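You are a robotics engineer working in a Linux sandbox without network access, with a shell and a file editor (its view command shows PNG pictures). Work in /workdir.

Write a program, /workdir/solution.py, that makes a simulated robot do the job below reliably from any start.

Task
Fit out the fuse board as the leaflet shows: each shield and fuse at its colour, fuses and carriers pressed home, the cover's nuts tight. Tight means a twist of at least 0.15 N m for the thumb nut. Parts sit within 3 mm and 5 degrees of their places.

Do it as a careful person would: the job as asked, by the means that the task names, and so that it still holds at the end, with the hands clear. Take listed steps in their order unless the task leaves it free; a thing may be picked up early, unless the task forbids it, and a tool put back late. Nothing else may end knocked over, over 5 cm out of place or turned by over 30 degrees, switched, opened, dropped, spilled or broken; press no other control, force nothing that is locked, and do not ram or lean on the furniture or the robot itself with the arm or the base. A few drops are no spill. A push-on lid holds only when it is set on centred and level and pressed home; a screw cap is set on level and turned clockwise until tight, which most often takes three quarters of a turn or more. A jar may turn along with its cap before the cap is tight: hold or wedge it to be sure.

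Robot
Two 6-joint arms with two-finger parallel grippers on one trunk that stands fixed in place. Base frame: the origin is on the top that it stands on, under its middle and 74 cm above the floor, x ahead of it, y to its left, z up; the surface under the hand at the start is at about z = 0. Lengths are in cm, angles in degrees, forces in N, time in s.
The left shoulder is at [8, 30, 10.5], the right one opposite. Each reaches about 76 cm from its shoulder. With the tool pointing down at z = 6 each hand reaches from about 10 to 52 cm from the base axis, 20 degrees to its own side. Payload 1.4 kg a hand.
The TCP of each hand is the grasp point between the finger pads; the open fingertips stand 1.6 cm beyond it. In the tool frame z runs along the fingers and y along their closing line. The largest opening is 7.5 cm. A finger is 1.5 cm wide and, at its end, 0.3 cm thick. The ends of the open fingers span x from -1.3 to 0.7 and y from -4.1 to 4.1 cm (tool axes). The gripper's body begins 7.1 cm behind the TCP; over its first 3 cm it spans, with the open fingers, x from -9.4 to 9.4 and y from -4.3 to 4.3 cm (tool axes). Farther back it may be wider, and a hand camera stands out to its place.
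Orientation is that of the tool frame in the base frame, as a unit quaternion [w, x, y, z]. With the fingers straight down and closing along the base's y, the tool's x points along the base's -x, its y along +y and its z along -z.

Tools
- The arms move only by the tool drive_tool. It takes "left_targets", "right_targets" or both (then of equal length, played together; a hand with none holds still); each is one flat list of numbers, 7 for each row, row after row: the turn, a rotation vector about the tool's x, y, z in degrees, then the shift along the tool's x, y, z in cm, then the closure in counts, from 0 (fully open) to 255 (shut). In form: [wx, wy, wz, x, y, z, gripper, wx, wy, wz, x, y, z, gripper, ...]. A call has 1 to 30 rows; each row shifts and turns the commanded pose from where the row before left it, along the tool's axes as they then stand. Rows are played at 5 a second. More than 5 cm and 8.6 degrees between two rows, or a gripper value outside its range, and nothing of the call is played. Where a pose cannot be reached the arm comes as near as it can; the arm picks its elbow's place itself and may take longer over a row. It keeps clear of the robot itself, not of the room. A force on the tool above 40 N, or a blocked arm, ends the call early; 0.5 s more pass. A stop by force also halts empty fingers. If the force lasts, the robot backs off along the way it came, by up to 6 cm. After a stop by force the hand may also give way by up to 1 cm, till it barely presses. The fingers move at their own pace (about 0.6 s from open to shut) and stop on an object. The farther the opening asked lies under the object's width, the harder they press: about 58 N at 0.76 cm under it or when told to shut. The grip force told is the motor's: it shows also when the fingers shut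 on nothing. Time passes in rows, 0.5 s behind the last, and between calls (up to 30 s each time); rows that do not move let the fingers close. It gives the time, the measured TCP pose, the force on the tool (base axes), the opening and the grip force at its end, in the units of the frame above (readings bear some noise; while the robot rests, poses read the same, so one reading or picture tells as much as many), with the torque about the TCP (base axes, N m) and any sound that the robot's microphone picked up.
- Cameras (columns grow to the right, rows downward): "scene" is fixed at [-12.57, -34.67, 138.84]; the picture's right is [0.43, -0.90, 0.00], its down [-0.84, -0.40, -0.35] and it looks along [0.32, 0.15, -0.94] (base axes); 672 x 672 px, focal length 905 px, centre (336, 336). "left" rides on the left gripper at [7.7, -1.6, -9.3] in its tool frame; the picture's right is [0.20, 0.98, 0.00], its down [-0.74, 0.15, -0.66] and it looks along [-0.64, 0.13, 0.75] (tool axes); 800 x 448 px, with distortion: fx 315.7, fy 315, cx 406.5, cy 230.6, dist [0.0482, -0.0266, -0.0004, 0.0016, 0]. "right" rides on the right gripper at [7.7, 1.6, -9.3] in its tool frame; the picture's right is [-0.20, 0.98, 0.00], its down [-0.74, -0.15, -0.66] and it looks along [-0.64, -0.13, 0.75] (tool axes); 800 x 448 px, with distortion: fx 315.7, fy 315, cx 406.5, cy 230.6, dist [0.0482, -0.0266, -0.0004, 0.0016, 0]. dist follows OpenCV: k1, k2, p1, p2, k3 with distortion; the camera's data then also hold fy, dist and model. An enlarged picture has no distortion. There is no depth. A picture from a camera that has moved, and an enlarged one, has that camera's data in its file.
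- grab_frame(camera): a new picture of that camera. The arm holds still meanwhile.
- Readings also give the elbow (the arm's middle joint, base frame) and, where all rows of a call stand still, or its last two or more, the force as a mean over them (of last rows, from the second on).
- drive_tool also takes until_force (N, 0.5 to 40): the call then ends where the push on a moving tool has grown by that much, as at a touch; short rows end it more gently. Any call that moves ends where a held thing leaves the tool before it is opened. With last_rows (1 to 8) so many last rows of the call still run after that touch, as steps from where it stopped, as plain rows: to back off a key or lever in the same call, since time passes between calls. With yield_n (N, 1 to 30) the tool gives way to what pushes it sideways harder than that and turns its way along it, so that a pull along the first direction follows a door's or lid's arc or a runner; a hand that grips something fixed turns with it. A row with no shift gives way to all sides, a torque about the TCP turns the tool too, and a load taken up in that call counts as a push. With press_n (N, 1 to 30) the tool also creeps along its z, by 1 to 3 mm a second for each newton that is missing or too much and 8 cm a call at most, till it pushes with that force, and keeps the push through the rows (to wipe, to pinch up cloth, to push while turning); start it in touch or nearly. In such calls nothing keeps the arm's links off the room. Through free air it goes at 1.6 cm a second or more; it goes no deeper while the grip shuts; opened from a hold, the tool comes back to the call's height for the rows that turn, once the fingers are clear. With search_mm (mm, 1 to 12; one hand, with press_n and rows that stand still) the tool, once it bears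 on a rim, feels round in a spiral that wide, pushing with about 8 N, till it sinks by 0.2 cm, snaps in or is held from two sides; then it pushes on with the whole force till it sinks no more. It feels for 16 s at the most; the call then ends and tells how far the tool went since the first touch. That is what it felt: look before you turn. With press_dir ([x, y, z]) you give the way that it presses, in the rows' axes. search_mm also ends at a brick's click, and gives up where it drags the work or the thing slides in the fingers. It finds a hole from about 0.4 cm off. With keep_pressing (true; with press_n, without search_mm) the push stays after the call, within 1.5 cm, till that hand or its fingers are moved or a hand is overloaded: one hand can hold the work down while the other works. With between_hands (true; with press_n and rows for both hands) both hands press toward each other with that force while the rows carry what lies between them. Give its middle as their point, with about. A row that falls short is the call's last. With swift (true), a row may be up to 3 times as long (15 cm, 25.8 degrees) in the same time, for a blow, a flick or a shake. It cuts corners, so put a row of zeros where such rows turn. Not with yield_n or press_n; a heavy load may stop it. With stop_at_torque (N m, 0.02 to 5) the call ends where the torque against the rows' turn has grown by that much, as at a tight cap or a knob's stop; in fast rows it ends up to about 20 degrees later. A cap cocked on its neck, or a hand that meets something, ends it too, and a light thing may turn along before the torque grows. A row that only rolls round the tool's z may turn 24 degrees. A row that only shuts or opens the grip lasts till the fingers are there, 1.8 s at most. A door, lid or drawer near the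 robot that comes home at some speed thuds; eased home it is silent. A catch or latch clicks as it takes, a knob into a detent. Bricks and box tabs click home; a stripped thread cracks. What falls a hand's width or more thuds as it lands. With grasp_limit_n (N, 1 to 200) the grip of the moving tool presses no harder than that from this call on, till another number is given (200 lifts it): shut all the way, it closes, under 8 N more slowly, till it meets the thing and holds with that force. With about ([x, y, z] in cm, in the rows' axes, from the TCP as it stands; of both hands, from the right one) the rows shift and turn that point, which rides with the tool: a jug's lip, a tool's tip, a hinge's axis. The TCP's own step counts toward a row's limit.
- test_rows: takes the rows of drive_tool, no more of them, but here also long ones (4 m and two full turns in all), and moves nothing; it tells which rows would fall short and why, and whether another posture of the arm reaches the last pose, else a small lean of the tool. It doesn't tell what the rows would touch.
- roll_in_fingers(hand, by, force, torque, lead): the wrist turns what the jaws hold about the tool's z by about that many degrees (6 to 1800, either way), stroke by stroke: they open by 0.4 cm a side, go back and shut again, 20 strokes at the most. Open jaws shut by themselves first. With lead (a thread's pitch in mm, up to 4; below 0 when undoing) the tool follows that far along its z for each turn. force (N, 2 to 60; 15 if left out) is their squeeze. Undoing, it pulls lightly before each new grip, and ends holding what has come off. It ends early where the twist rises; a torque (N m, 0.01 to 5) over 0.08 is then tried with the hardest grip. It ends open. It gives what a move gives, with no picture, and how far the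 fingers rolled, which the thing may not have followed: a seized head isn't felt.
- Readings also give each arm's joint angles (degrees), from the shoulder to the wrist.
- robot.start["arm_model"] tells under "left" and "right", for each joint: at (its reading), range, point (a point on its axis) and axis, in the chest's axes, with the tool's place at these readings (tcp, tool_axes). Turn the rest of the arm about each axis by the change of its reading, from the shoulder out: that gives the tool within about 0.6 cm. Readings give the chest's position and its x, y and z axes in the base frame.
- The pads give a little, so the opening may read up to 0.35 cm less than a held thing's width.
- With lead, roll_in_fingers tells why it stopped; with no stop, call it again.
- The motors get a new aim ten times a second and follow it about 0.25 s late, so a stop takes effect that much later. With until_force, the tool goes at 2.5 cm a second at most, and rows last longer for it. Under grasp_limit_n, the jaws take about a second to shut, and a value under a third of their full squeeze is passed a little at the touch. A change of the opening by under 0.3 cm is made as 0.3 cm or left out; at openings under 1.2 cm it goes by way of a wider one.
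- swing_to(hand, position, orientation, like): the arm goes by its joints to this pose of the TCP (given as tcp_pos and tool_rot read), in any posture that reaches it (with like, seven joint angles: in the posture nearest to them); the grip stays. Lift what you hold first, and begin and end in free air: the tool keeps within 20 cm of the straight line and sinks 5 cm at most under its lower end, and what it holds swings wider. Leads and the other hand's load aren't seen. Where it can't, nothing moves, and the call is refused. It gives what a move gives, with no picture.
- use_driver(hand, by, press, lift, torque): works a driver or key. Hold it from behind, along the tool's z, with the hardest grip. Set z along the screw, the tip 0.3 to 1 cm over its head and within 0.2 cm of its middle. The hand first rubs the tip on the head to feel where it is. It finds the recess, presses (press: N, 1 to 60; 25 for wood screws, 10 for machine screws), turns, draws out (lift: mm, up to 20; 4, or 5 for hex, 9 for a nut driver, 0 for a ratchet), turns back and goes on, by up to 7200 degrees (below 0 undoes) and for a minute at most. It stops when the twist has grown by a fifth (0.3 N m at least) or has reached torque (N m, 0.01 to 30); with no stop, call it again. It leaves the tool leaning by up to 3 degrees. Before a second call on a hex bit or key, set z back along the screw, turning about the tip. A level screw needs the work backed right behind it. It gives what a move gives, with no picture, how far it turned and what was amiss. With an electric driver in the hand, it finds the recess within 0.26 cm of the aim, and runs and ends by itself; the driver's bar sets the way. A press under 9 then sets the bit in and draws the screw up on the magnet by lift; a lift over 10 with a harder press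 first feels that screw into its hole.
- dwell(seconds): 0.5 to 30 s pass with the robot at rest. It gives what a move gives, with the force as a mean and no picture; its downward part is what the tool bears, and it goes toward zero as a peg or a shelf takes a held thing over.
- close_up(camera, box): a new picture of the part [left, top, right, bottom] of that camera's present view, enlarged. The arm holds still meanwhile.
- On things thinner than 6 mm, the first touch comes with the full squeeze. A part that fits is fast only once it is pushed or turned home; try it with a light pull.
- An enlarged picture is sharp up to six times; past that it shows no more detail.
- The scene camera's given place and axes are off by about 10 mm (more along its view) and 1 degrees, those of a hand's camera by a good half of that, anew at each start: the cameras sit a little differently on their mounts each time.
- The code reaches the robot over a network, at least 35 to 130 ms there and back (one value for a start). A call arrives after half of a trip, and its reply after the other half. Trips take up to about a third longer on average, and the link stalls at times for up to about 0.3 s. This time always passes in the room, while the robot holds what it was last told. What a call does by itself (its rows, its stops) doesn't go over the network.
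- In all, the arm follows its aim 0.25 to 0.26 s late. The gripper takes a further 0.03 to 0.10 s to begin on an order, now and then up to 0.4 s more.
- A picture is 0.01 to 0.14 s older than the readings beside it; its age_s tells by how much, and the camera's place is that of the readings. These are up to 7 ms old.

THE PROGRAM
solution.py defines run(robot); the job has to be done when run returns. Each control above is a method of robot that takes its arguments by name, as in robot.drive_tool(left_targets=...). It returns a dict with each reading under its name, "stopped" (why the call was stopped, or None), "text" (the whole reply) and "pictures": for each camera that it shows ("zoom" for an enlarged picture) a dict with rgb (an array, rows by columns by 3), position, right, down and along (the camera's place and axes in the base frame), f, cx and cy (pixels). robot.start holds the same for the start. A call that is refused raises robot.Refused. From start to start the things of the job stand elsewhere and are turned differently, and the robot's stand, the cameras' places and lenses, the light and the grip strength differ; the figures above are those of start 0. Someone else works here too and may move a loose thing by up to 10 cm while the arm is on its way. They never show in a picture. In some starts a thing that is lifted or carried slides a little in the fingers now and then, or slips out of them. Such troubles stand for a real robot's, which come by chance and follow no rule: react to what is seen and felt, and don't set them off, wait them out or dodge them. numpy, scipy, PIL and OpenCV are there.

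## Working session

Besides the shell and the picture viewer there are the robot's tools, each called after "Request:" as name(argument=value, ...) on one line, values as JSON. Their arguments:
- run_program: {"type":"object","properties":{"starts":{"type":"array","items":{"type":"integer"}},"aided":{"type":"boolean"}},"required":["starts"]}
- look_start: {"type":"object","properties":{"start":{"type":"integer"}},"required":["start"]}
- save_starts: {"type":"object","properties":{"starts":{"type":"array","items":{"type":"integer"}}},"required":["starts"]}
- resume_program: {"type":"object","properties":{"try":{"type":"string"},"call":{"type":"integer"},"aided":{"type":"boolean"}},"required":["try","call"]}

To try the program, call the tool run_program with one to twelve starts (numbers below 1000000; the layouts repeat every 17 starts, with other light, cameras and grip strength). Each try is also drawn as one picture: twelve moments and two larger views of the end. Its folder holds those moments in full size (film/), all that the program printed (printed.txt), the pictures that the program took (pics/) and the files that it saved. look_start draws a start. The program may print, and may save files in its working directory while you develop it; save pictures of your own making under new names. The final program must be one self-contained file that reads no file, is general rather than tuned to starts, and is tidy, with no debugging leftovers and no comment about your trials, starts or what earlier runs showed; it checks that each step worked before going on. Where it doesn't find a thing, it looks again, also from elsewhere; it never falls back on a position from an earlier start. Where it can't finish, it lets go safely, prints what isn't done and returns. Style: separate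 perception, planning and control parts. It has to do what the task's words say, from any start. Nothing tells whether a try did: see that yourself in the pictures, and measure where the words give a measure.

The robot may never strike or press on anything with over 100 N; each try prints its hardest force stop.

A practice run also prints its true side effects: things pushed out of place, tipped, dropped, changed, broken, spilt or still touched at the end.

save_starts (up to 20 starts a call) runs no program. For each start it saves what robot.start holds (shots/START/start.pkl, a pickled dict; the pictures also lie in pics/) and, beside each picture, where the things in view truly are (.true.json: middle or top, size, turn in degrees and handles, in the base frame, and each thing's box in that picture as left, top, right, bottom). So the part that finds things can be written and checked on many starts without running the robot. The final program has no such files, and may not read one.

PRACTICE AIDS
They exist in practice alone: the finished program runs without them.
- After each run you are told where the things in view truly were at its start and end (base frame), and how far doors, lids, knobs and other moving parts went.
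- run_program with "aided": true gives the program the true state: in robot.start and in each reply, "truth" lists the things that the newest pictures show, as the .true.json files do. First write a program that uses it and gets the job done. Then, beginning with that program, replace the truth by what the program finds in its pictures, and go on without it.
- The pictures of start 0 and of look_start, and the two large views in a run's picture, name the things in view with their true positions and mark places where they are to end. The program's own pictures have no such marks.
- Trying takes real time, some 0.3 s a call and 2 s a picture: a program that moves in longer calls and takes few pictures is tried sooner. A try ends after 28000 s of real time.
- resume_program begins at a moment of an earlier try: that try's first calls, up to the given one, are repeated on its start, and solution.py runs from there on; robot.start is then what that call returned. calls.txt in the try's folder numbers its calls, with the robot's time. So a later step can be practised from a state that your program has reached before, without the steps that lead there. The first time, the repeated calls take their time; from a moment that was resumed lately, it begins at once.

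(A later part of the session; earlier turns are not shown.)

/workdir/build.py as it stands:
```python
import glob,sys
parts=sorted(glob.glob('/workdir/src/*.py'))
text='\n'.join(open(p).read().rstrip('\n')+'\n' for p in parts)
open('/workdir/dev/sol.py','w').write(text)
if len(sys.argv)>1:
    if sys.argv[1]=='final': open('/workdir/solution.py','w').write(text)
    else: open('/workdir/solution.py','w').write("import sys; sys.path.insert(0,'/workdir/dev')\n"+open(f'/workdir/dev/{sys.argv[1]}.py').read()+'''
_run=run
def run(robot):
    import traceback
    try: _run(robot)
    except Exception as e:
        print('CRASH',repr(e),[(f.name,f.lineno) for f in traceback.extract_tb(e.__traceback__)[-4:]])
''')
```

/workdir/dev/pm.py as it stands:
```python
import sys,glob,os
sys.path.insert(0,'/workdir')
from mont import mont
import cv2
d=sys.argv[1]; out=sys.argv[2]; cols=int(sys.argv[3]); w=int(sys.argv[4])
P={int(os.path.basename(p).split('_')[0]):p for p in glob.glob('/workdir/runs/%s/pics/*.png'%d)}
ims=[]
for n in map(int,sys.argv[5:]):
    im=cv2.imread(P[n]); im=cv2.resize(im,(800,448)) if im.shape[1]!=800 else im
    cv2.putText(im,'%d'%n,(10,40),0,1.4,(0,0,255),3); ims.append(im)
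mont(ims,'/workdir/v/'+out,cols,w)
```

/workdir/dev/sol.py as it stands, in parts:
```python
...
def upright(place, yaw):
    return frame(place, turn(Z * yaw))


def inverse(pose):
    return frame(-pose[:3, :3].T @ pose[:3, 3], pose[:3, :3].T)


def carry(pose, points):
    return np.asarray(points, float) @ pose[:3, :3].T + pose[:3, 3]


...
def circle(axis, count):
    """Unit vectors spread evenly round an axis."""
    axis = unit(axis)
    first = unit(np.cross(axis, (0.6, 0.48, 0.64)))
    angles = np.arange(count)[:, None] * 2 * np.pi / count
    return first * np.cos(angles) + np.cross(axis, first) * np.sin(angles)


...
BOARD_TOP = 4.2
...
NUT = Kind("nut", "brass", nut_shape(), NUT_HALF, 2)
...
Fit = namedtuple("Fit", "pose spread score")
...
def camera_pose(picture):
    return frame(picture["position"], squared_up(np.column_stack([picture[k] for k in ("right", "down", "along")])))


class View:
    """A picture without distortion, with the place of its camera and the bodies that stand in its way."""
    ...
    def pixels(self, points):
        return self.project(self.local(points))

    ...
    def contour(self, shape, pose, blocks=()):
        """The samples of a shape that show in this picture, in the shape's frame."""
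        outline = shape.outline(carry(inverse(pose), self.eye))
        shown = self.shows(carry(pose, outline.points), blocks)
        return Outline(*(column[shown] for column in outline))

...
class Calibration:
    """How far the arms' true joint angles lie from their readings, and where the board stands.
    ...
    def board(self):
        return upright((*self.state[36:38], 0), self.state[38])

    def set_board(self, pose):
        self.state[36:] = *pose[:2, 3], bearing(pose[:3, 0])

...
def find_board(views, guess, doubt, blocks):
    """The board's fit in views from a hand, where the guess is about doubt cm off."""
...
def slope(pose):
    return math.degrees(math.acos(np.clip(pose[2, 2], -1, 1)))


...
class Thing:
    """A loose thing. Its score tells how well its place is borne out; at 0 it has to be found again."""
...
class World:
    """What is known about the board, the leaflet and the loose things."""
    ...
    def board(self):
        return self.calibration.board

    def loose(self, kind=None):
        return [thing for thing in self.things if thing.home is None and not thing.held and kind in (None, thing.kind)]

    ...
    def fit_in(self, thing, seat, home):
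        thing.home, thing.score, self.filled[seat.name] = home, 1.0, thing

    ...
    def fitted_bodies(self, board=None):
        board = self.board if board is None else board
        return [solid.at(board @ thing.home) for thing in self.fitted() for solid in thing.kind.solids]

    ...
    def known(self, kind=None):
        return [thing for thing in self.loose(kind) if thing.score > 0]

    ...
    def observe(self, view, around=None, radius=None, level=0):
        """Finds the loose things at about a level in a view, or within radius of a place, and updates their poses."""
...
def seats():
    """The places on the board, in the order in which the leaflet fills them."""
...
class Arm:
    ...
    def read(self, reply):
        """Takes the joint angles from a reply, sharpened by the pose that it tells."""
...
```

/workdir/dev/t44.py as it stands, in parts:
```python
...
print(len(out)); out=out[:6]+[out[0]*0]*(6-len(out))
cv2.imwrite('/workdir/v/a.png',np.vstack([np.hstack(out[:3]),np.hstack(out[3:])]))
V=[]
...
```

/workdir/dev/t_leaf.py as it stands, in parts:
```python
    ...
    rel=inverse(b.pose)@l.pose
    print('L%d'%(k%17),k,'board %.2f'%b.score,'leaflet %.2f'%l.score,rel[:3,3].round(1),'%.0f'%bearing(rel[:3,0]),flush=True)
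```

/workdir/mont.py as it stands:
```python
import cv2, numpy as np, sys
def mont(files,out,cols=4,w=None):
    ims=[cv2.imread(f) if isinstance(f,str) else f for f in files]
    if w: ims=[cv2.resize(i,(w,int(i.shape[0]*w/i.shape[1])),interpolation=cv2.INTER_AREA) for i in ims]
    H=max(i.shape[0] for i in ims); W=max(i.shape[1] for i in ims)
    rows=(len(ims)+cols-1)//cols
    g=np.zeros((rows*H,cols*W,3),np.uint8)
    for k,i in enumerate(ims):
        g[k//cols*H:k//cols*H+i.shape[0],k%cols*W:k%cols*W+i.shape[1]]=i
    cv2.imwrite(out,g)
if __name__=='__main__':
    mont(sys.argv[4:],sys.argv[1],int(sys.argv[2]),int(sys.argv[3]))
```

```bash
cd /workdir && cat src/34_detect.py; sed -n 1,60p dev/e_fault.py; ls runs/079_start168 runs/078_start16* | head -60 | tr '\n' ' '
```

```text
CELL = 0.2
PLAN_HEIGHT = 0.9    # above what the things lie on
TABLE = ((0.0, 68.0), (-88.0, 88.0))
TABLE_REACH = 63    # how far the table goes on to either side of the board
ALIKE = {"white": ["cream"], "brass": ["cream", "wood"]}


def ramp(value, low, high):
    return np.clip((value - low) / (high - low), 0, 1)


def stitch(whole, tiles):
    """One sharp view from a whole picture and from enlargements of its parts, given row by row."""
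    count, size = len(tiles), whole["rgb"].shape[0]
    part, rows = size // count, []
    for j, row in enumerate(tiles):
        rows.append([])
        for i, tile in enumerate(row):
            small = cv2.resize(tile["rgb"], (part, part), interpolation=cv2.INTER_AREA) + 1.0
            ratio = (whole["rgb"][j * part:(j + 1) * part, i * part:(i + 1) * part] + 1.0) / small
            rows[-1].append(cv2.transform(tile["rgb"], np.diag(np.median(ratio, axis=(0, 1)))))
    first = tiles[0][0]
    rgb = np.vstack([np.hstack(row) for row in rows])
    return View(rgb, first["f"], (first["cx"], first["cy"]), camera_pose(first))


class Plan:
    """A view laid flat onto a level plane, with how much each cell of it shows of each colour."""

    def __init__(self, view, height, around=None, radius=None, board=None):
        self.view, self.height = view, height
        limits = np.array(TABLE)
        if around is not None:
            limits = np.clip(np.array(around)[:2, None] + (-radius, radius), limits[:, :1] - 8, limits[:, 1:])
        self.xs, self.ys = (np.arange(low, high + CELL, CELL) for low, high in limits)
        points = np.stack(np.broadcast_arrays(self.xs[:, None], self.ys[None, :], height), axis=-1)
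        local = view.local(points)
        pixels = view.project(local)
        self.shown = (local[..., 2] > 2) & ((pixels > 0) & (pixels < view.size - 1)).all(-1)
        if board is not None:
            self.shown &= np.abs(self.ys - board[1, 3]) < TABLE_REACH
        log = view.sample(pixels)
        light, red, blue = log.mean(-1), log[..., 0] - log[..., 1], log[..., 2] - log[..., 1]
        grey = self.shown & (np.abs(red) < 0.22) & (np.abs(blue) < 0.25)
        if grey.sum() > 100:
            grey &= light > np.percentile(light[grey], 75) - 0.5
            red, blue = red - np.median(red[grey]), blue - np.median(blue[grey])
            grey &= np.hypot(red, blue) < 0.08
        lighter = light - self.surroundings(light, grey)
        self.colours = {
            "white": ramp(lighter, 0.05, 0.2) * ramp(np.hypot(red, blue), 0.2, 0.12),
            "blue": ramp(blue - red, 0.35, 0.6),
            "red": ramp(red, 0.55, 0.8),
            "green": ramp(-red, 0.2, 0.4) * ramp(-blue, 0.0, 0.15),
            "cream": ramp(-blue, 0.07, 0.14) * ramp(-blue, 0.55, 0.45) * ramp(np.abs(red), 0.2, 0.13),
            "brass": ramp(-blue, 0.25, 0.55) * ramp(red, 0.55, 0.45) * ramp(red, -0.15, -0.05),
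            "wood": ramp(-blue, 0.2, 0.35) * ramp(red, 0.1, 0.18) * ramp(red, 0.5, 0.4),
            "brown": ramp(red, 0.08, 0.2) * ramp(-lighter, 0.25, 0.5),
            "dark": ramp(-lighter, 0.2, 0.5) * ramp(red, 0.02, 0.1)}

    @staticmethod
    def surroundings(light, grey):
        """How light the bare table is round each cell."""
        weight = grey.astype(np.float32)
        mean = (light * weight).sum() / (weight.sum() + 1e-3)
        return (blur(light * weight, 3.0) + 0.02 * mean) / (blur(weight, 3.0) + 0.02)

    def should_show(self, thing, blocks):
        """Whether a thing's place and all round it show clearly."""
        corners = thing.place + grid((-1, 1), (-1, 1), [0]) * (thing.kind.half.max() + 1.5)
        within = ((corners[:, :2] > (self.xs[0], self.ys[0])) & (corners[:, :2] < (self.xs[-1], self.ys[-1]))).all()
        sharp = abs(thing.place[2] - self.height) < 2 and self.view.scale(thing.place) > 11
        return within and sharp and self.view.shows(corners, blocks, 12).all()

    def spots(self, colour, size, least, most):
        """Places where a patch of the colour, about size cm across, stands out; the clearest first."""
        share = (self.colours[colour] * self.shown).astype(np.float32)
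        response = blur(share, 0.35 * size) - blur(share, 0.9 * size)
        window = np.ones((2 * round(0.3 * size / CELL) + 1,) * 2, np.uint8)
        rows, columns = np.nonzero((response == cv2.dilate(response, window)) & (response > least))
        order = np.argsort(-response[rows, columns])[:most]
        return np.c_[self.xs[rows[order]], self.ys[columns[order]], np.full(len(order), self.height)]


def blur(image, size):
    """A plan blurred over size cm."""
    shrink = max(1, int(size / CELL / 3))
    small = cv2.resize(image, None, fx=1 / shrink, fy=1 / shrink, interpolation=cv2.INTER_AREA)
    small = cv2.GaussianBlur(small, (0, 0), size / CELL / shrink)
    return cv2.resize(small, image.shape[::-1], interpolation=cv2.INTER_CUBIC)


# How to seek each family: size of its patch of colour, least response, yaws to try, radius and grain of the scan,
# and the score that is enough.
Search = namedtuple("Search", "size least yaws radius grain enough")
SEARCHES = {
    "board": Search(16, 0.08, range(-135, -44, 5), 6.0, 0.35, 0.33),
    "rest": Search(8, 0.08, range(0, 180, 8), 4.0, 0.3, 0.55),
    "cover": Search(12, 0.025, range(0, 180, 5), 5.0, 0.25, 0.55),
    "carrier": Search(4, 0.1, range(0, 180, 12), 1.5, 0.18, 0.65),
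    "shield": Search(4.5, 0.05, range(0, 180, 12), 1.5, 0.15, 0.62),
    "nut": Search(2.2, 0.1, [0], 0.8, 0.12, 0.4),
    "fuse": Search(1.6, 0.04, range(0, 180, 15), 0.5, 0.1, 0.58)}
ROUGHLY_FLAT = spread_of(1, 1, 1, 3, 3, 10)
ANY_SLOPE = spread_of(1, 1, 1.2, 15, 1, 15)
ANY_TURN = spread_of(1, 1, 1, 6, 6, 6)


def lying_poses(kind, spot):
    return [upright(spot, yaw) for yaw in SEARCHES[kind.family].yaws]


def leaning_poses(spot):
    return [frame(spot, turn(Z * yaw) @ turn(X * tilt))
            for tilt, step in ((28, 24), (55, 30), (88, 360)) for yaw in range(0, 360, step)]


def hollowness(view, pose, blocks):
    """How much the brightness steps at the rim of a carrier's top or underside; None if neither shows."""
    eye = carry(inverse(pose), view.eye)
    rim = np.vstack([grid((-1.2, 1.2), np.linspace(-1.5, 1.5, 7), [0]),
                     grid(np.linspace(-0.6, 0.6, 4), (-2.12, 2.12), [0])])
    level = Z * np.sign(eye[2]) * CARRIER_HALF[2]
    outer, inner = carry(pose, rim + level), carry(pose, np.clip(rim, (-0.7, -1.6, 0), (0.7, 1.6, 0)) + level)
    shown = view.shows(outer, blocks) & view.shows(inner, blocks)
    if shown.sum() < 12 or abs(unit(eye - level)[2]) * view.scale(pose[:3, 3]) < 8:
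        return None
    return np.median(np.abs((view.colours(outer) - view.colours(inner))[shown].mean(1)))


def vetted(view, kind, found, blocks):
    """A fit that is checked for what its outline doesn't tell."""
    if kind is CARRIER:
        step = hollowness(view, found.pose, blocks)
        if step is not None and (step > 0.24) == (carry(inverse(found.pose), view.eye)[2] > 0):
            return found._replace(pose=stepped(found.pose, (0, 0, 0, 0, 180, 0)))
    if kind.family == "fuse" and not fuse_like(view, kind, found, blocks):
        return found._replace(score=0.55 * found.score)
    return found


def facing_side(view, kind, found):
    """The point on a fuse's waist that faces the camera, in the fuse's frame."""
    return unit(carry(inverse(found.pose), view.eye) * (1, 0, 1)) * kind.half[0]


def body_colours(view, kind, found):
    points = facing_side(view, kind, found) + np.outer(np.linspace(-1, 1, 9), Y * (kind.half[1] - 0.62))
    return view.colours(carry(found.pose, points))


def end_on(view, pose):
    """Whether a fuse points at the camera, so that any round spot would pass for it."""
    return abs(unit(view.eye - pose[:3, 3]) @ pose[:3, 1]) > 0.94


def fuse_like(view, kind, found, blocks):
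    """Whether a fuse's fit shows an even body between two metal caps."""
    light = body_colours(view, kind, found).mean(1)
    likely = kind.colour != "white" or np.median(np.abs(light - np.median(light))) < 0.1
    arc = np.array([turn(Y * angle) @ facing_side(view, kind, found) for angle in (-45, -22, 0, 22, 45)])
    for way in (-Y, Y):
        cap, body = (carry(found.pose, arc + way * (kind.half[1] - back)) for back in (0.25, 0.75))
        shown = view.shows(cap, blocks)
        if shown.any() and np.linalg.norm(view.colours(cap) - view.colours(body), axis=1)[shown].mean() < 0.17:
            likely = False
    return likely


def stands_out(view, kind, found):
    """Whether a fuse's fit has the fuse's colour against the board, which fills most of the view."""
    step = np.median(body_colours(view, kind, found), axis=0) - np.median(view.log[::8, ::8], axis=(0, 1))
    return step @ unit(np.array(TINTS[kind.colour])) > (0.55 if kind.colour == "white" else 0.12)


def spot_kind(view, kind, poses, radius, blocks, tries, grain):
    """The best fit of a kind of thing within radius of some poses, whichever way the light makes it look."""
    spread = ANY_SLOPE if kind.family == "fuse" else ROUGHLY_FLAT
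    found = best_of(locate([view], shape, poses, radius, spread, blocks, tries, grain) for shape in kind.looks)
    return vetted(view, kind, found, blocks)


def spot_upset(view, kind, falls, spot, level, blocks):
    """The best fit of a thing that lies near a spot, turned by one of falls. A nut's hub that shows makes it surer."""
    search, fits = SEARCHES[kind.family], []
    for fall, half in itertools.product(falls, (0, 180)):
        place = view.ground(view.pixels(spot), level + kind.rise(turn(fall)))
        poses = [frame(place, turn(Z * yaw) @ turn(fall)) for yaw in range(half, half + 180, 12)]
        found = locate([view], kind.toppled_shape, poses, search.radius, ANY_TURN, blocks, 3, search.grain)
        hub = kind is NUT and unit(view.eye - place) @ found.pose[:3, 2] < -0.2
        fits.append(found._replace(score=found.score * (1.1 if hub else 0.95)))
    return vetted(view, kind, best_of(fits), blocks)


def identify(view, kind, spot, level, blocks, upset=False):
    """The best fit of a kind of thing that lies near a spot, at about a level, and that may have been upset."""
    search, fuse = SEARCHES[kind.family], kind.family == "fuse"
    spot = spot * (1, 1, 0) if kind is BOARD else view.ground(view.pixels(spot), level + kind.height)
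    found = spot_kind(view, kind, lying_poses(kind, spot), search.radius, blocks, 2, search.grain)
    if fuse and found.score < 0.75 and (kind.colour != "white" or view.scale(spot) > 18):
        poses = [pose for pose in leaning_poses(spot + unit(view.eye - spot) * 0.6) if not end_on(view, pose)]
        leaning = spot_kind(view, kind, poses, search.radius, blocks, 3, search.grain)
        found = found if end_on(view, leaning.pose) else best_of([found, leaning])
    for falls, good in ((kind.falls, 1.0), (kind.leans, 0.8)):
        if upset and falls and found.score < good:
            found = best_of([found, spot_upset(view, kind, falls, spot, level, blocks)])
    return found


def spot_fallen_cover(view, lost, blocks):
    """The best fit of the cover where it has come down on the board or against it from a pose."""
    poses = [frame((*lost[:2, 3], height), turn(Z * (bearing(lost[:3, 0]) + yaw)) @ turn(Y * dip) @ turn(X * tilt))
             for height, dip in ((9, 0), (11.5, 0), (5.5, 0), (6.5, -22), (6.5, 22))
             for yaw in range(-18, 19, 6) for tilt in range(-36, 37, 18)]
    return locate([view], COVER.shape, poses, 7, spread_of(1, 1, 1, 10, 7, 6), blocks, 10, 0.25)


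def detect(plan, kind, blocks, taken=(), expected=(), upset=False):
    """Fits of a kind of thing wherever its colour shows in a plan or it is expected, the best first.

    Blocks are bodies that hide it; taken are bodies whose colour is already accounted for.
    """
    search, view, fits = SEARCHES[kind.family], plan.view, []
    spots = plan.spots(kind.colour, search.size, search.least, 200)
    for spot in [*spots[view.shows(spots, list(blocks) + list(taken))][:kind.count + 7], *expected]:
        if all(norm(spot[:2] - found.pose[:2, 3]) > kind.half[:2].min() for found in fits):
            found = identify(view, kind, spot, plan.height - PLAN_HEIGHT, blocks, upset)
            found = found._replace(score=found.score * ramp(view.share(kind.shape, found.pose, blocks), 0.1, 0.4))
            if found.score > search.enough:
                fits.append(found)
    fits.sort(key=lambda found: -found.score)
    return [found for k, found in enumerate(fits)
            if all(norm(found.pose[:2, 3] - other.pose[:2, 3]) > kind.half[:2].min() for other in fits[:k])]


def find_board(views, guess, doubt, blocks):
    """The board's fit in views from a hand, where the guess is about doubt cm off."""
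    spread = spread_of(0.8, 0.8, 0.8, 2.5, 2.5, 2.5) * doubt ** 2
    found = fit(views, BOARD.shape, guess, spread, 0.3, blocks)
    if found.score < 0.55 or doubt > 1:
        poses = [stepped(guess, (0, 0, z * doubt, 0, 0, yaw * doubt))
                 for z in (-1, -0.5, 0, 0.5, 1) for yaw in (-1.5, 0, 1.5)]
        found = best_of([found, locate(views, BOARD.shape, poses, 2 * doubt, spread, blocks, 5, 0.25)])
    nudges = [np.eye(6)[axis] * size * sign for sign in (-1, 1)
              for axis, size in ((0, 0.7), (0, 1.5), (1, 0.6), (2, 1.2), (4, 3), (5, 3))]
    return climb(views, BOARD.shape, found, nudges, spread, blocks, 0.82)


def sight_board(views):
    return best_of(found for view in views for found in detect(Plan(view, 3.5), BOARD, []))


def sight_leaflet(views, board):
    """The leaflet stands somewhere behind the board and faces the robot."""
    poses = [upright((58, board[1, 3] + aside, 0), yaw) for yaw in range(-120, -59, 4) for aside in (-20, 0, 20)]
    spread, blocks = spread_of(2, 2, 0.3, 1, 1, 4), BOARD.shape.bodies(board)
    return best_of(locate([view], LEAFLET.shape, poses, 13, spread, blocks, 4, 0.6) for view in views)

from e_full import *
sol.ATTEMPTS=16
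rng=np.random.default_rng(int(time.time()*1000)%100000)
_dr=Arm.drive
def drive(self,*a,**k):
    _dr(self,*a,**k)
    names=[]; f=sys._getframe(1)
    while f: names.append(f.f_code.co_name); f=f.f_back
    p=0.04 if ('press_home' in names or 'let_go' in names or 'is_home' in names or 'shut_at' in names) and 'recover' not in names else 0.004
    if rng.random()<p:
        log('!! FAULT',names[:6]); self.aim,self.push,self.in_step=self.joints,np.zeros(6),False
        raise Setback('fault')
Arm.drive=drive
runs/078_start160: calls.txt cp_bluecarrier.pkl cp_bluefuse.pkl cp_blueshield.pkl cp_cover.pkl cp_greencarrier.pkl cp_greenfuse.pkl cp_greenshield.pkl cp_leftnut.pkl cp_redcarrier.pkl cp_redfuse.pkl cp_redshield.pkl cp_rightnut.pkl cp_survey.pkl cp_whitecarrier.pkl cp_whitefuse.pkl cp_whiteshield.pkl dbg film film.png fits.pkl lag.pkl log.txt pics printed.txt solution.py  runs/078_start161: calls.txt cp_bluecarrier.pkl cp_bluefuse.pkl cp_blueshield.pkl cp_cover.pkl cp_greencarrier.pkl cp_greenfuse.pkl cp_greenshield.pkl cp_leftnut.pkl cp_redcarrier.pkl cp_redfuse.pkl cp_redshield.pkl cp_rightnut.pkl cp_survey.pkl cp_whitecarrier.pkl cp_whitefuse.pkl cp_whiteshield.pkl dbg film film.png fits.pkl lag.pkl log.txt pics printed.txt solution.py  runs/078_start162: calls.txt cp_bluecarrier.pkl cp_bluefuse.pkl 
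```

```bash
cd /workdir && sed -n 1,197p src/30_vision.py | grep -v '^\s*$' | sed -n 1,175p; cat runs/081_start185/pics/1489_zoom.json; ls -d runs/07[89]*; for d in runs/07[89]*; do echo $d $(grep "checkpoint cover" $d/log.txt | head -1); done
```

```text
# ======================================================================================
# Perception
# ======================================================================================
Fit = namedtuple("Fit", "pose spread score")
Edges = namedtuple("Edges", "view points normals targets weights found")
def spread_of(*deviations):
    return np.diag(np.square(np.array(deviations, float)))
def best_of(fits):
    return max(fits, key=lambda found: found.score, default=Fit(np.eye(4), None, 0.0))
def camera_pose(picture):
    return frame(picture["position"], squared_up(np.column_stack([picture[k] for k in ("right", "down", "along")])))
class View:
    """A picture without distortion, with the place of its camera and the bodies that stand in its way."""
    def __init__(self, rgb, focal, centre, pose, blocks=()):
        self.log = np.add(rgb, 8, dtype=np.float32)
        np.log(cv2.GaussianBlur(self.log, (0, 0), 0.8, dst=self.log), out=self.log)
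        self.size = np.array(rgb.shape[1::-1])
        self.focal, self.centre = focal, np.array(centre) - 0.5
        self.pose, self.blocks = pose, list(blocks)
    @property
    def eye(self):
        return self.pose[:3, 3]
    def local(self, points):
        return (np.asarray(points, float) - self.eye) @ self.pose[:3, :3]
    def project(self, local):
        return local[..., :2] * (self.focal / np.maximum(local[..., 2:], 1e-3)) + self.centre.astype(local.dtype)
    def pixels(self, points):
        return self.project(self.local(points))
    def scale(self, point):
        """Pixels to a cm at a point."""
        return self.focal / max(self.local(point)[2], 2.0)
    def ground(self, pixel, height):
        """The point at a height that shows at a pixel; far away where the pixel looks above it."""
        ray = self.pose[:3, :3] @ np.r_[(pixel - self.centre) / self.focal, 1]
        return self.eye + ray * (height - self.eye[2]) / min(ray[2], -0.02)
    def shows(self, points, blocks=(), border=3):
        pixels = self.pixels(points)
        shown = ((pixels > border) & (pixels < self.size - 1 - border)).all(1) & (self.local(points)[:, 2] > 2)
        shown[shown] = ~hidden(self.blocks + list(blocks), self.eye, points[shown], 0.03)
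        return shown
    def sample(self, pixels):
        """The logarithm of the colour at some pixels."""
        pixels = pixels.astype(np.float32)
        return cv2.remap(self.log, pixels[..., 0], pixels[..., 1], cv2.INTER_LINEAR, borderMode=cv2.BORDER_REPLICATE)
    def colours(self, points):
        return self.sample(self.pixels(points)[None])[0]
    def contour(self, shape, pose, blocks=()):
        """The samples of a shape that show in this picture, in the shape's frame."""
        outline = shape.outline(carry(inverse(pose), self.eye))
        shown = self.shows(carry(pose, outline.points), blocks)
        return Outline(*(column[shown] for column in outline))
    def share(self, shape, pose, blocks):
        """How much of a shape's contour shows."""
        whole = shape.outline(carry(inverse(pose), self.eye))
        return len(self.contour(shape, pose, blocks).index) / max(len(whole.index), 1)
    def rates(self, pose, points, normals):
        """Pixels that points of a thing move along normals with each shift and turn of the thing."""
        local = self.local(carry(pose, points))
        depth = local[:, 2:]
        rate = np.hstack([normals / depth, -dot(normals, local[:, :2])[:, None] / depth ** 2]) * self.focal
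        rate = rate @ self.pose[:3, :3].T @ pose[:3, :3]
        return np.hstack([rate, np.radians(np.cross(points, rate))])
def find_edges(view, shape, pose, reach, blocks):
    """Looks across a shape's contour, reach pixels each way, for the edges of the picture."""
    index, points, outward = view.contour(shape, pose, blocks)
    if len(index) == 0:
        return None
    pixels = view.pixels(carry(pose, points))
    tangents = unit(view.pixels(carry(pose, points + 0.01 * shape.along[index])) - pixels)
    normals = tangents[:, ::-1] * (1, -1)
    normals *= np.where(dot(normals, view.pixels(carry(pose, points + 0.01 * outward)) - pixels) < 0, -1, 1)[:, None]
    offsets = np.arange(-reach - 1, reach + 2)
    lines = pixels[:, None] + normals[:, None] * offsets[:, None]
    colours = sum(np.exp(view.sample(lines + tangents[:, None] * side)) for side in (-1.5, 0, 1.5)) / 3
    change, step, offsets = (colours[:, :-2] - colours[:, 2:]) / 2, shape.step[index], offsets[1:-1]
    strength = np.where(step.any(1)[:, None], dot(change, step[:, None]), np.linalg.norm(change, axis=2))
    pale = (step[:, :2].min(1) > 0.5)[:, None]    # in shade, white and cream may be darker than what lies behind them
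    strength = np.maximum(strength, -0.4 * change.sum(2) * pale)
    strength = np.maximum(strength, dot(change, (step - step.mean(1, keepdims=True))[:, None]))
    middle = strength[:, 1:-1]
    peaks = np.where((middle > strength[:, :-2]) & (middle >= strength[:, 2:]), middle, 0)
    best = np.argmax(np.sqrt(np.maximum(peaks, 0)) * np.exp(-0.5 * (offsets[1:-1] / reach) ** 2), axis=1)
    rows = np.arange(len(index))
    before, peak, after = (strength[rows, best + k] for k in range(3))
    shift = offsets[best + 1] + np.clip(0.5 * (before - after) / np.minimum(before - 2 * peak + after, -1e-6), -1, 1)
    found = peaks[rows, best] > 2.5
    return Edges(view, points, normals, pixels + normals * shift[:, None], shape.weight[index],
                 found * np.clip(peak / 8, 0, 1))
def misses(edges, pose):
    return dot(edges.targets - edges.view.pixels(carry(pose, edges.points)), edges.normals)
def fit(views, shape, guess, spread, reach, blocks=(), start=None):
    """Lays a shape onto the edges in some pictures.
    The guess may be off as the covariance spread says; edges are sought within reach cm of it. The
    score is the share of the contour that an edge bears out.
    """
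    pose, prior = guess if start is None else start, np.linalg.inv(spread)
    scales = [view.scale(pose[:3, 3]) for view in views]
    reaches = [reach]
    while reaches[-1] * max(scales) > 4:
        reaches.append(reaches[-1] * 0.6)
    for reach in reaches + reaches[-1:]:
        spans = [max(3, round(reach * scale)) for scale in scales]
        seen = [(find_edges(view, shape, pose, span, blocks), span) for view, span in zip(views, spans)]
        seen = [(edges, span) for edges, span in seen if edges]
        if not seen:
            return Fit(guess, spread, 0.0)
        for lap in range(4):
            matrix, pull = prior.copy(), -prior @ step_between(guess, pose)
            for edges, span in seen:
                miss, rates = misses(edges, pose), edges.view.rates(pose, edges.points, edges.normals)
                slack = max(0.8, span * 0.5 * 0.6 ** lap)
                weights = edges.weights * edges.found / (1 + (miss / slack) ** 2) ** 2 / slack ** 2
                matrix += rates.T @ (rates * weights[:, None])
                pull += rates.T @ (weights * miss)
            pose = stepped(pose, np.linalg.solve(matrix, pull))
    agreed = total = 0
    for edges, _ in seen:
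        close = np.abs(misses(edges, pose)) < max(1.0, 0.03 * edges.view.scale(pose[:3, 3]))
        agreed += edges.weights @ (close & (edges.found > 0))
        total += edges.weights.sum()
    step = step_between(guess, pose)
    likely = step @ prior @ step < 60
    return Fit(pose, np.linalg.inv(matrix), likely * agreed / (total + 3))
def scan(view, shape, poses, radius, blocks=(), grain=0.15, normal=Z):
    """Slides a shape from each pose over the plane with the given normal, within radius cm.
    Gives (contrast, pose) for the place where the colours inside and outside its contour differ most
    in the expected way, the best first.
    """
    results = []
    for pose in poses:
        index, points, outward = view.contour(shape, pose, blocks)
        known = shape.step[index].any(1)
        if known.sum() < 8:
            continue
        index, points, outward = index[known], carry(pose, points[known]), outward[known] @ pose[:3, :3].T
        place = pose[:3, 3]
        gap = max(grain, 1.5 / view.scale(place))
        span = np.arange(-math.ceil(radius / gap / 1.2), math.ceil(radius / gap / 1.2) + 1) * gap * 1.2
        shifts = grid(span, span) @ circle(normal, 4)[:2]
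        slides = (shifts @ view.pose[:3, :3]).astype(np.float32)[:, None]
        inner, outer = (view.sample(view.project(view.local(points + outward * side).astype(np.float32) + slides))
                        for side in (-gap, gap))
        weights = shape.weight[index]
        contrast = np.tanh(dot(inner - outer, shape.step[index]) / 0.25) @ weights / (weights.sum() + 6)
        best = np.argmax(contrast)
        results.append((contrast[best], shifted(pose, shifts[best])))
    return sorted(results, key=lambda result: -result[0])
def locate(views, shape, poses, radius, spread, blocks=(), tries=2, grain=0.15, normal=Z):
    """Scans the first picture from some poses and fits the shape at the best places."""
    fits = [fit(views, shape, pose, spread, 2 * grain, blocks)
            for contrast, pose in scan(views[0], shape, poses, radius, blocks, grain, normal)[:tries] if contrast > 0.2]
    return max(fits, key=lambda found: found.score, default=Fit(poses[0], spread, 0.0))
def climb(views, shape, found, nudges, spread, blocks, good):
    """Fits anew from beside a fit, for as long as that does better and the score isn't good."""
    while found.score < good:
        best = best_of(fit(views, shape, stepped(found.pose, nudge), spread, 0.5, blocks) for nudge in nudges)
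        if best.score < found.score + 0.02:
            break
        found = best
    return found
{"position": [17.72, 28.64, 25.34], "right": [-0.1807, 0.9832, -0.0245], "down": [0.6577, 0.1393, 0.7403], "along": [0.7312, 0.1176, -0.6719], "f": 597.9, "cx": 536.5, "cy": 369.2, "age_s": 0.017}runs/078_start158
runs/078_start159
runs/078_start160
runs/078_start161
runs/078_start162
runs/078_start163
runs/078_start164
runs/078_start165
runs/079_start166
runs/079_start167
runs/079_start168
runs/079_start169
runs/079_start170
runs/079_start171
runs/079_start172
runs/079_start173
runs/078_start158 [1115] checkpoint cover
runs/078_start159 [1142] checkpoint cover
runs/078_start160 [1058] checkpoint cover
runs/078_start161 [1330] checkpoint cover
runs/078_start162 [992] checkpoint cover
runs/078_start163 [1073] checkpoint cover
runs/078_start164 [1218] checkpoint cover
runs/078_start165 [1187] checkpoint cover
runs/079_start166 [1023] checkpoint cover
runs/079_start167 [1177] checkpoint cover
runs/079_start168 [1197] checkpoint cover
runs/079_start169 [1182] checkpoint cover
runs/079_start170 [1120] checkpoint cover
runs/079_start171 [1210] checkpoint cover
runs/079_start172 [1155] checkpoint cover
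runs/079_start173 [1137] checkpoint cover
```

```bash
cd /workdir && cat > dev/t_cov.py <<'E'
import sys,json,glob,os,pickle
sys.path.insert(0,'/workdir/dev'); sys.path.insert(0,'/workdir')
from sol import *
import sol
from mont import mont
np.set_printoptions(precision=2,suppress=True,linewidth=200)
def world_at(by):
    w=World(Calibration()); w.calibration.set_board(upright((32.5,by,0),-90))
    for s in seats()[:-2]:
        t=Thing(s.kind,Fit(w.board@s.home,None,1)); w.things.append(t); w.fit_in(t,s,s.home)
    for k in range(2):
        t=Thing(NUT,Fit(upright((32.5,by+5,9.9),0),None,0)); w.things.append(t)
    return w
def load(d,n,w):
    p=glob.glob('/workdir/runs/%s/pics/%d_zoom.json'%(d,n))[0]; c=json.load(open(p)); rgb=cv2.imread(p[:-4]+'png')[...,::-1]
    v=View(rgb,c['f'],(c['cx'],c['cy']),camera_pose(c)); v.raw=rgb; return v
def views(d,ns,w):
    vs=[load(d,n,w) for n in ns]
    f=find_board(vs[:2],w.board,2.0,w.fitted_bodies())
    for v in vs: v.pose=w.board@inverse(f.pose)@v.pose
    return vs,f.score
def draw(v,items,tag):
    im=np.ascontiguousarray(v.raw[...,::-1])
    for shape,pose in items:
        for u in v.pixels(carry(pose,v.contour(shape,pose).points)): cv2.circle(im,tuple(u.round().astype(int).tolist()),2,(255,0,255),-1)
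    cv2.putText(im,tag,(5,30),0,1,(0,255,255),2); return im
if __name__=='__main__':
    ims=[]
    for ns in ([1487,1488,1489],[1502,1503,1504],[1768,1769,1770],[1773,1774,1775],[1315,1316,1317],[1320,1321,1322]):
        w=world_at(30); vs,s=views('081_start185',ns,w); print(ns,'board %.2f'%s,vs[0].eye)
        for v,n,x in zip(vs[1:],ns[1:],(-5,5)):
            place=carry(w.board,(x,0,BOARD_TOP))
            for level in (BOARD_TOP,6.6,8.8):
                for t in w.loose(): t.score=0
                w.upset={NUT}
                w.observe(v,place,8,level)
                print('  ',n,level,[(t.place,round(slope(t.pose)),round(t.score,2)) for t in w.known()])
            ims.append(draw(v,[(NUT.toppled_shape,t.pose) for t in w.known()],str(n)))
    mont(ims,'/workdir/v/a.png',4,480)
E
python3 build.py && python3 dev/t_cov.py
```

```text
[1487, 1488, 1489] board 0.87 [17.8  28.16 24.85]
   1488 4.2 []
   1488 6.6 []
   1488 8.8 [(array([34.38, 35.09,  9.39]), 0, np.float64(0.95))]
   1489 4.2 []
   1489 6.6 []
   1489 8.8 []
[1502, 1503, 1504] board 0.88 [22.48 22.43 24.89]
   1503 4.2 [(array([25.23, 36.84,  5.6 ]), 90, np.float64(0.41))]
   1503 6.6 []
   1503 8.8 [(array([34.19, 34.57,  9.76]), 90, np.float64(0.42))]
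   1504 4.2 []
   1504 6.6 []
   1504 8.8 []
[1768, 1769, 1770] board 0.88 [17.82 28.17 24.98]
   1769 4.2 []
   1769 6.6 []
   1769 8.8 [(array([34.7 , 34.46,  9.14]), 180, np.float64(0.53))]
   1770 4.2 []
   1770 6.6 [(array([25.25, 26.6 ,  7.54]), 90, np.float64(0.4))]
   1770 8.8 []
[1773, 1774, 1775] board 0.88 [22.4  22.33 25.  ]
   1774 4.2 []
   1774 6.6 [(array([36.16, 41.99,  7.67]), 90, np.float64(0.64))]
   1774 8.8 [(array([34.83, 39.9 ,  9.42]), 90, np.float64(0.71)), (array([34.32, 33.94,  9.78]), 90, np.float64(0.45))]
   1775 4.2 []
   1775 6.6 []
   1775 8.8 []
[1315, 1316, 1317] board 0.88 [28.28 44.96 22.08]
   1316 4.2 []
   1316 6.6 []
   1316 8.8 [(array([32.72, 35.34,  9.38]), 0, np.float64(0.93))]
   1317 4.2 []
   1317 6.6 []
   1317 8.8 []
[1320, 1321, 1322] board 0.74 [31.18 45.84 25.2 ]
   1321 4.2 []
   1321 6.6 []
   1321 8.8 [(array([32.6 , 35.39,  9.41]), 0, np.float64(0.92))]
   1322 4.2 []
   1322 6.6 []
   1322 8.8 []
```

View /workdir/v/a.png

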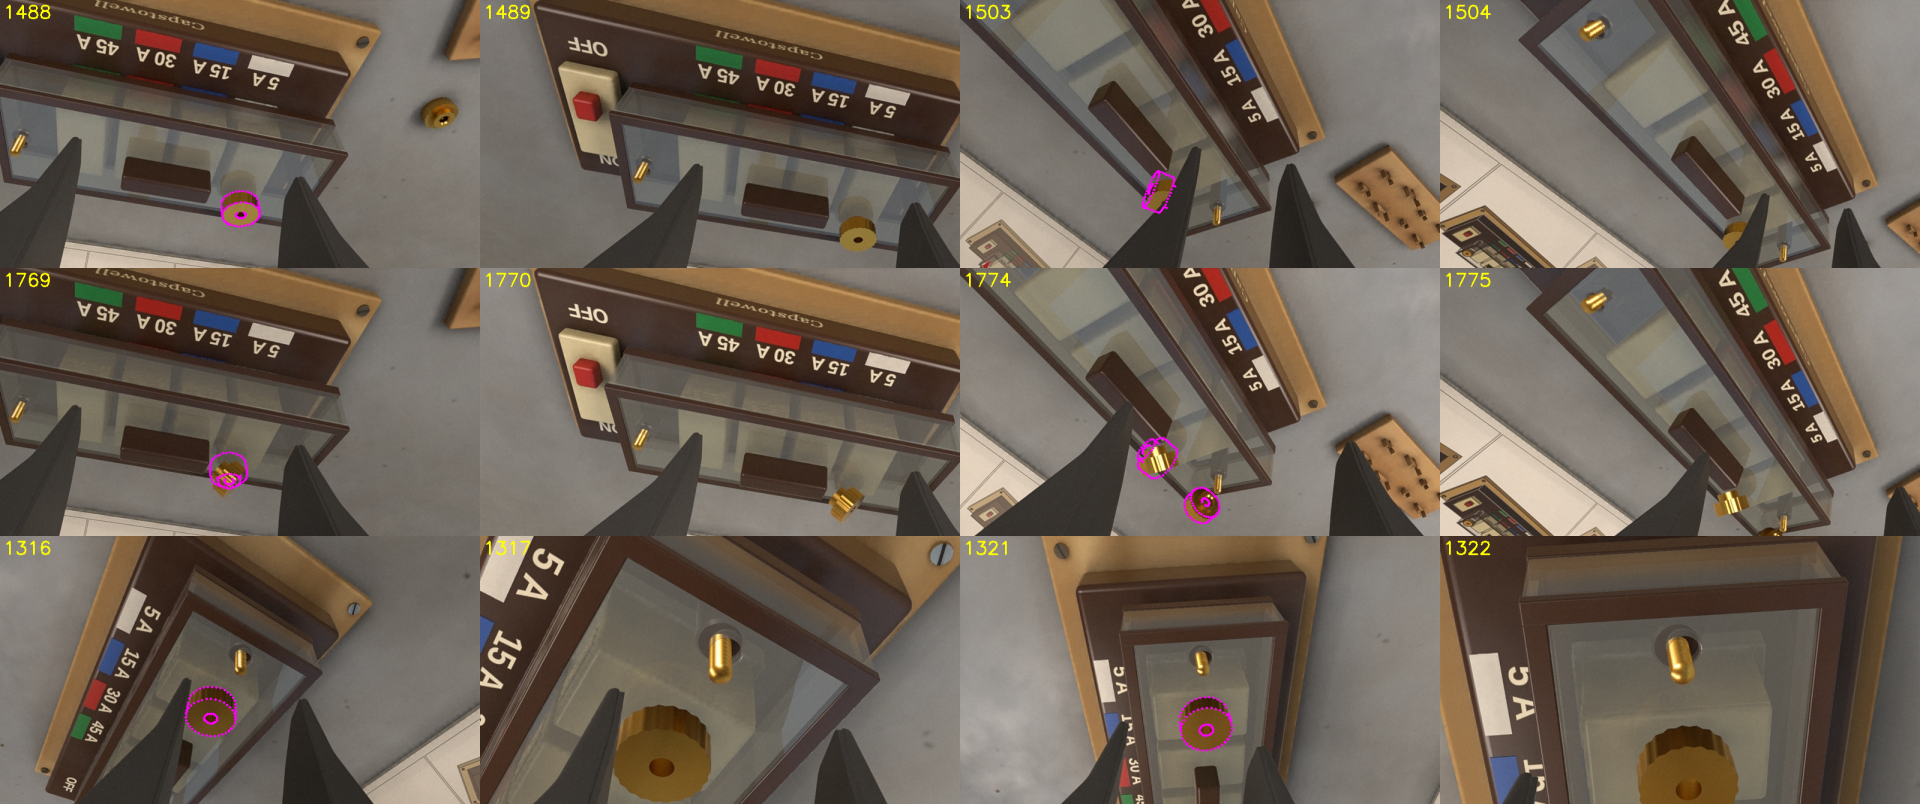

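```bash
cd /workdir && python3 - <<'E'
L=[l.split() for l in open('runs/081_start185/calls.txt')]
import itertools
out=[]
for k,g in itertools.groupby(L,key=lambda l:l[3]):
    g=list(g)
    if int(g[0][0])>175 and int(g[0][0])<290 or 985<int(g[0][0])<1030 or 850<int(g[0][0])<895: out.append('%s%s@%s%s'%(k[0],g[0][0],int(float(g[0][1])),'x%d'%len(g) if len(g)>1 else ''))
print(' '.join(out))
E
grep -h "out of reach" runs/07[0-9]*/log.txt runs/0[78]*/printed.txt | sort | uniq -c | head; for d in runs/07[89]*; do grep -A14 "== left nut\|== right nut" $d/log.txt >/dev/null; python3 - $d <<'E'
import sys,re
L=open(sys.argv[1]+'/log.txt').read().split('== left nut')[-1].split('\n')
o=[]
for a,b in zip(L,L[1:]):
    if '  lower' in a and '  shut' in b and len(o)<9: o.append(a.split()[2])
print(o,end=' ')
E
done; python3 dev/pm.py 081_start185 a.png 6 320 $(ls runs/081_start185/pics | grep png | sed 's/_.*//' | sort -n | awk '$1>186 && $1<262' | head -24)
```

```text
c180@209 t181@209x3 s184@210 d185@211x5 c190@224x2 d192@226x8 t200@235 s201@236 d202@240x3 c205@242x2 t207@243 d208@245 c209@245 d210@246x7 c217@253 s218@255 d219@259x4 c223@263x3 d226@264x3 c229@266x3 d232@267x15 c247@282x3 s250@283 d251@289x2 c253@291x2 s255@295 d256@298x2 c258@300x3 d261@302x2 c263@303x2 d265@304x4 c269@309 s270@310 d271@312x4 c275@320x2 d277@322x9 s286@333 d287@334x3 c851@934x3 d854@935x3 c857@937x3 d860@938x25 c885@971x3 d888@973x2 s890@975 d891@976x2 g893@981 c894@981x9 s987@1074 d988@1077 t989@1078x5 s994@1081 d995@1084x2 c997@1085x2 t999@1086 d1000@1088x7 s1007@1095 d1008@1099 t1009@1102x10 s1019@1105 d1020@1109x2 c1022@1110x2 t1024@1112 d1025@1113x2 c1027@1114 d1028@1116 c1029@1116
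      6 Trying again: the left arm stopped: out of reach
      1 [1713] !! Trying again: the left arm stopped: out of reach
      1 [1777] !! Trying again: the left arm stopped: out of reach
      1 [800] !! Trying again: the left arm stopped: out of reach
      1 [846] !! Trying again: the left arm stopped: out of reach
['0.95', '0.05', '0.79', '0.09'] ['0.89', '0.12', '0.77', '0.12'] ['0.79', '0.12', '0.74', '0.07'] ['0.96', '0.06', '0.70', '0.12'] ['0.96', '0.10', '0.88', '0.07'] ['0.95', '0.09', '0.77', '0.10'] ['0.87', '0.01', '0.74', '0.15'] ['0.66', '-0.04', '0.79', '0.09'] ['0.77', '0.08', '0.80', '0.08'] ['0.89', '0.15', '0.79', '0.07'] ['0.58', '0.06', '0.82', '0.09'] ['0.78', '0.10', '0.82', '0.06'] ['0.83', '0.34', '0.76', '0.05'] ['0.58', '-0.02', '0.77', '0.04'] ['0.86', '0.06', '0.71', '0.16'] ['0.84', '0.06', '0.58', '0.08'] 
```

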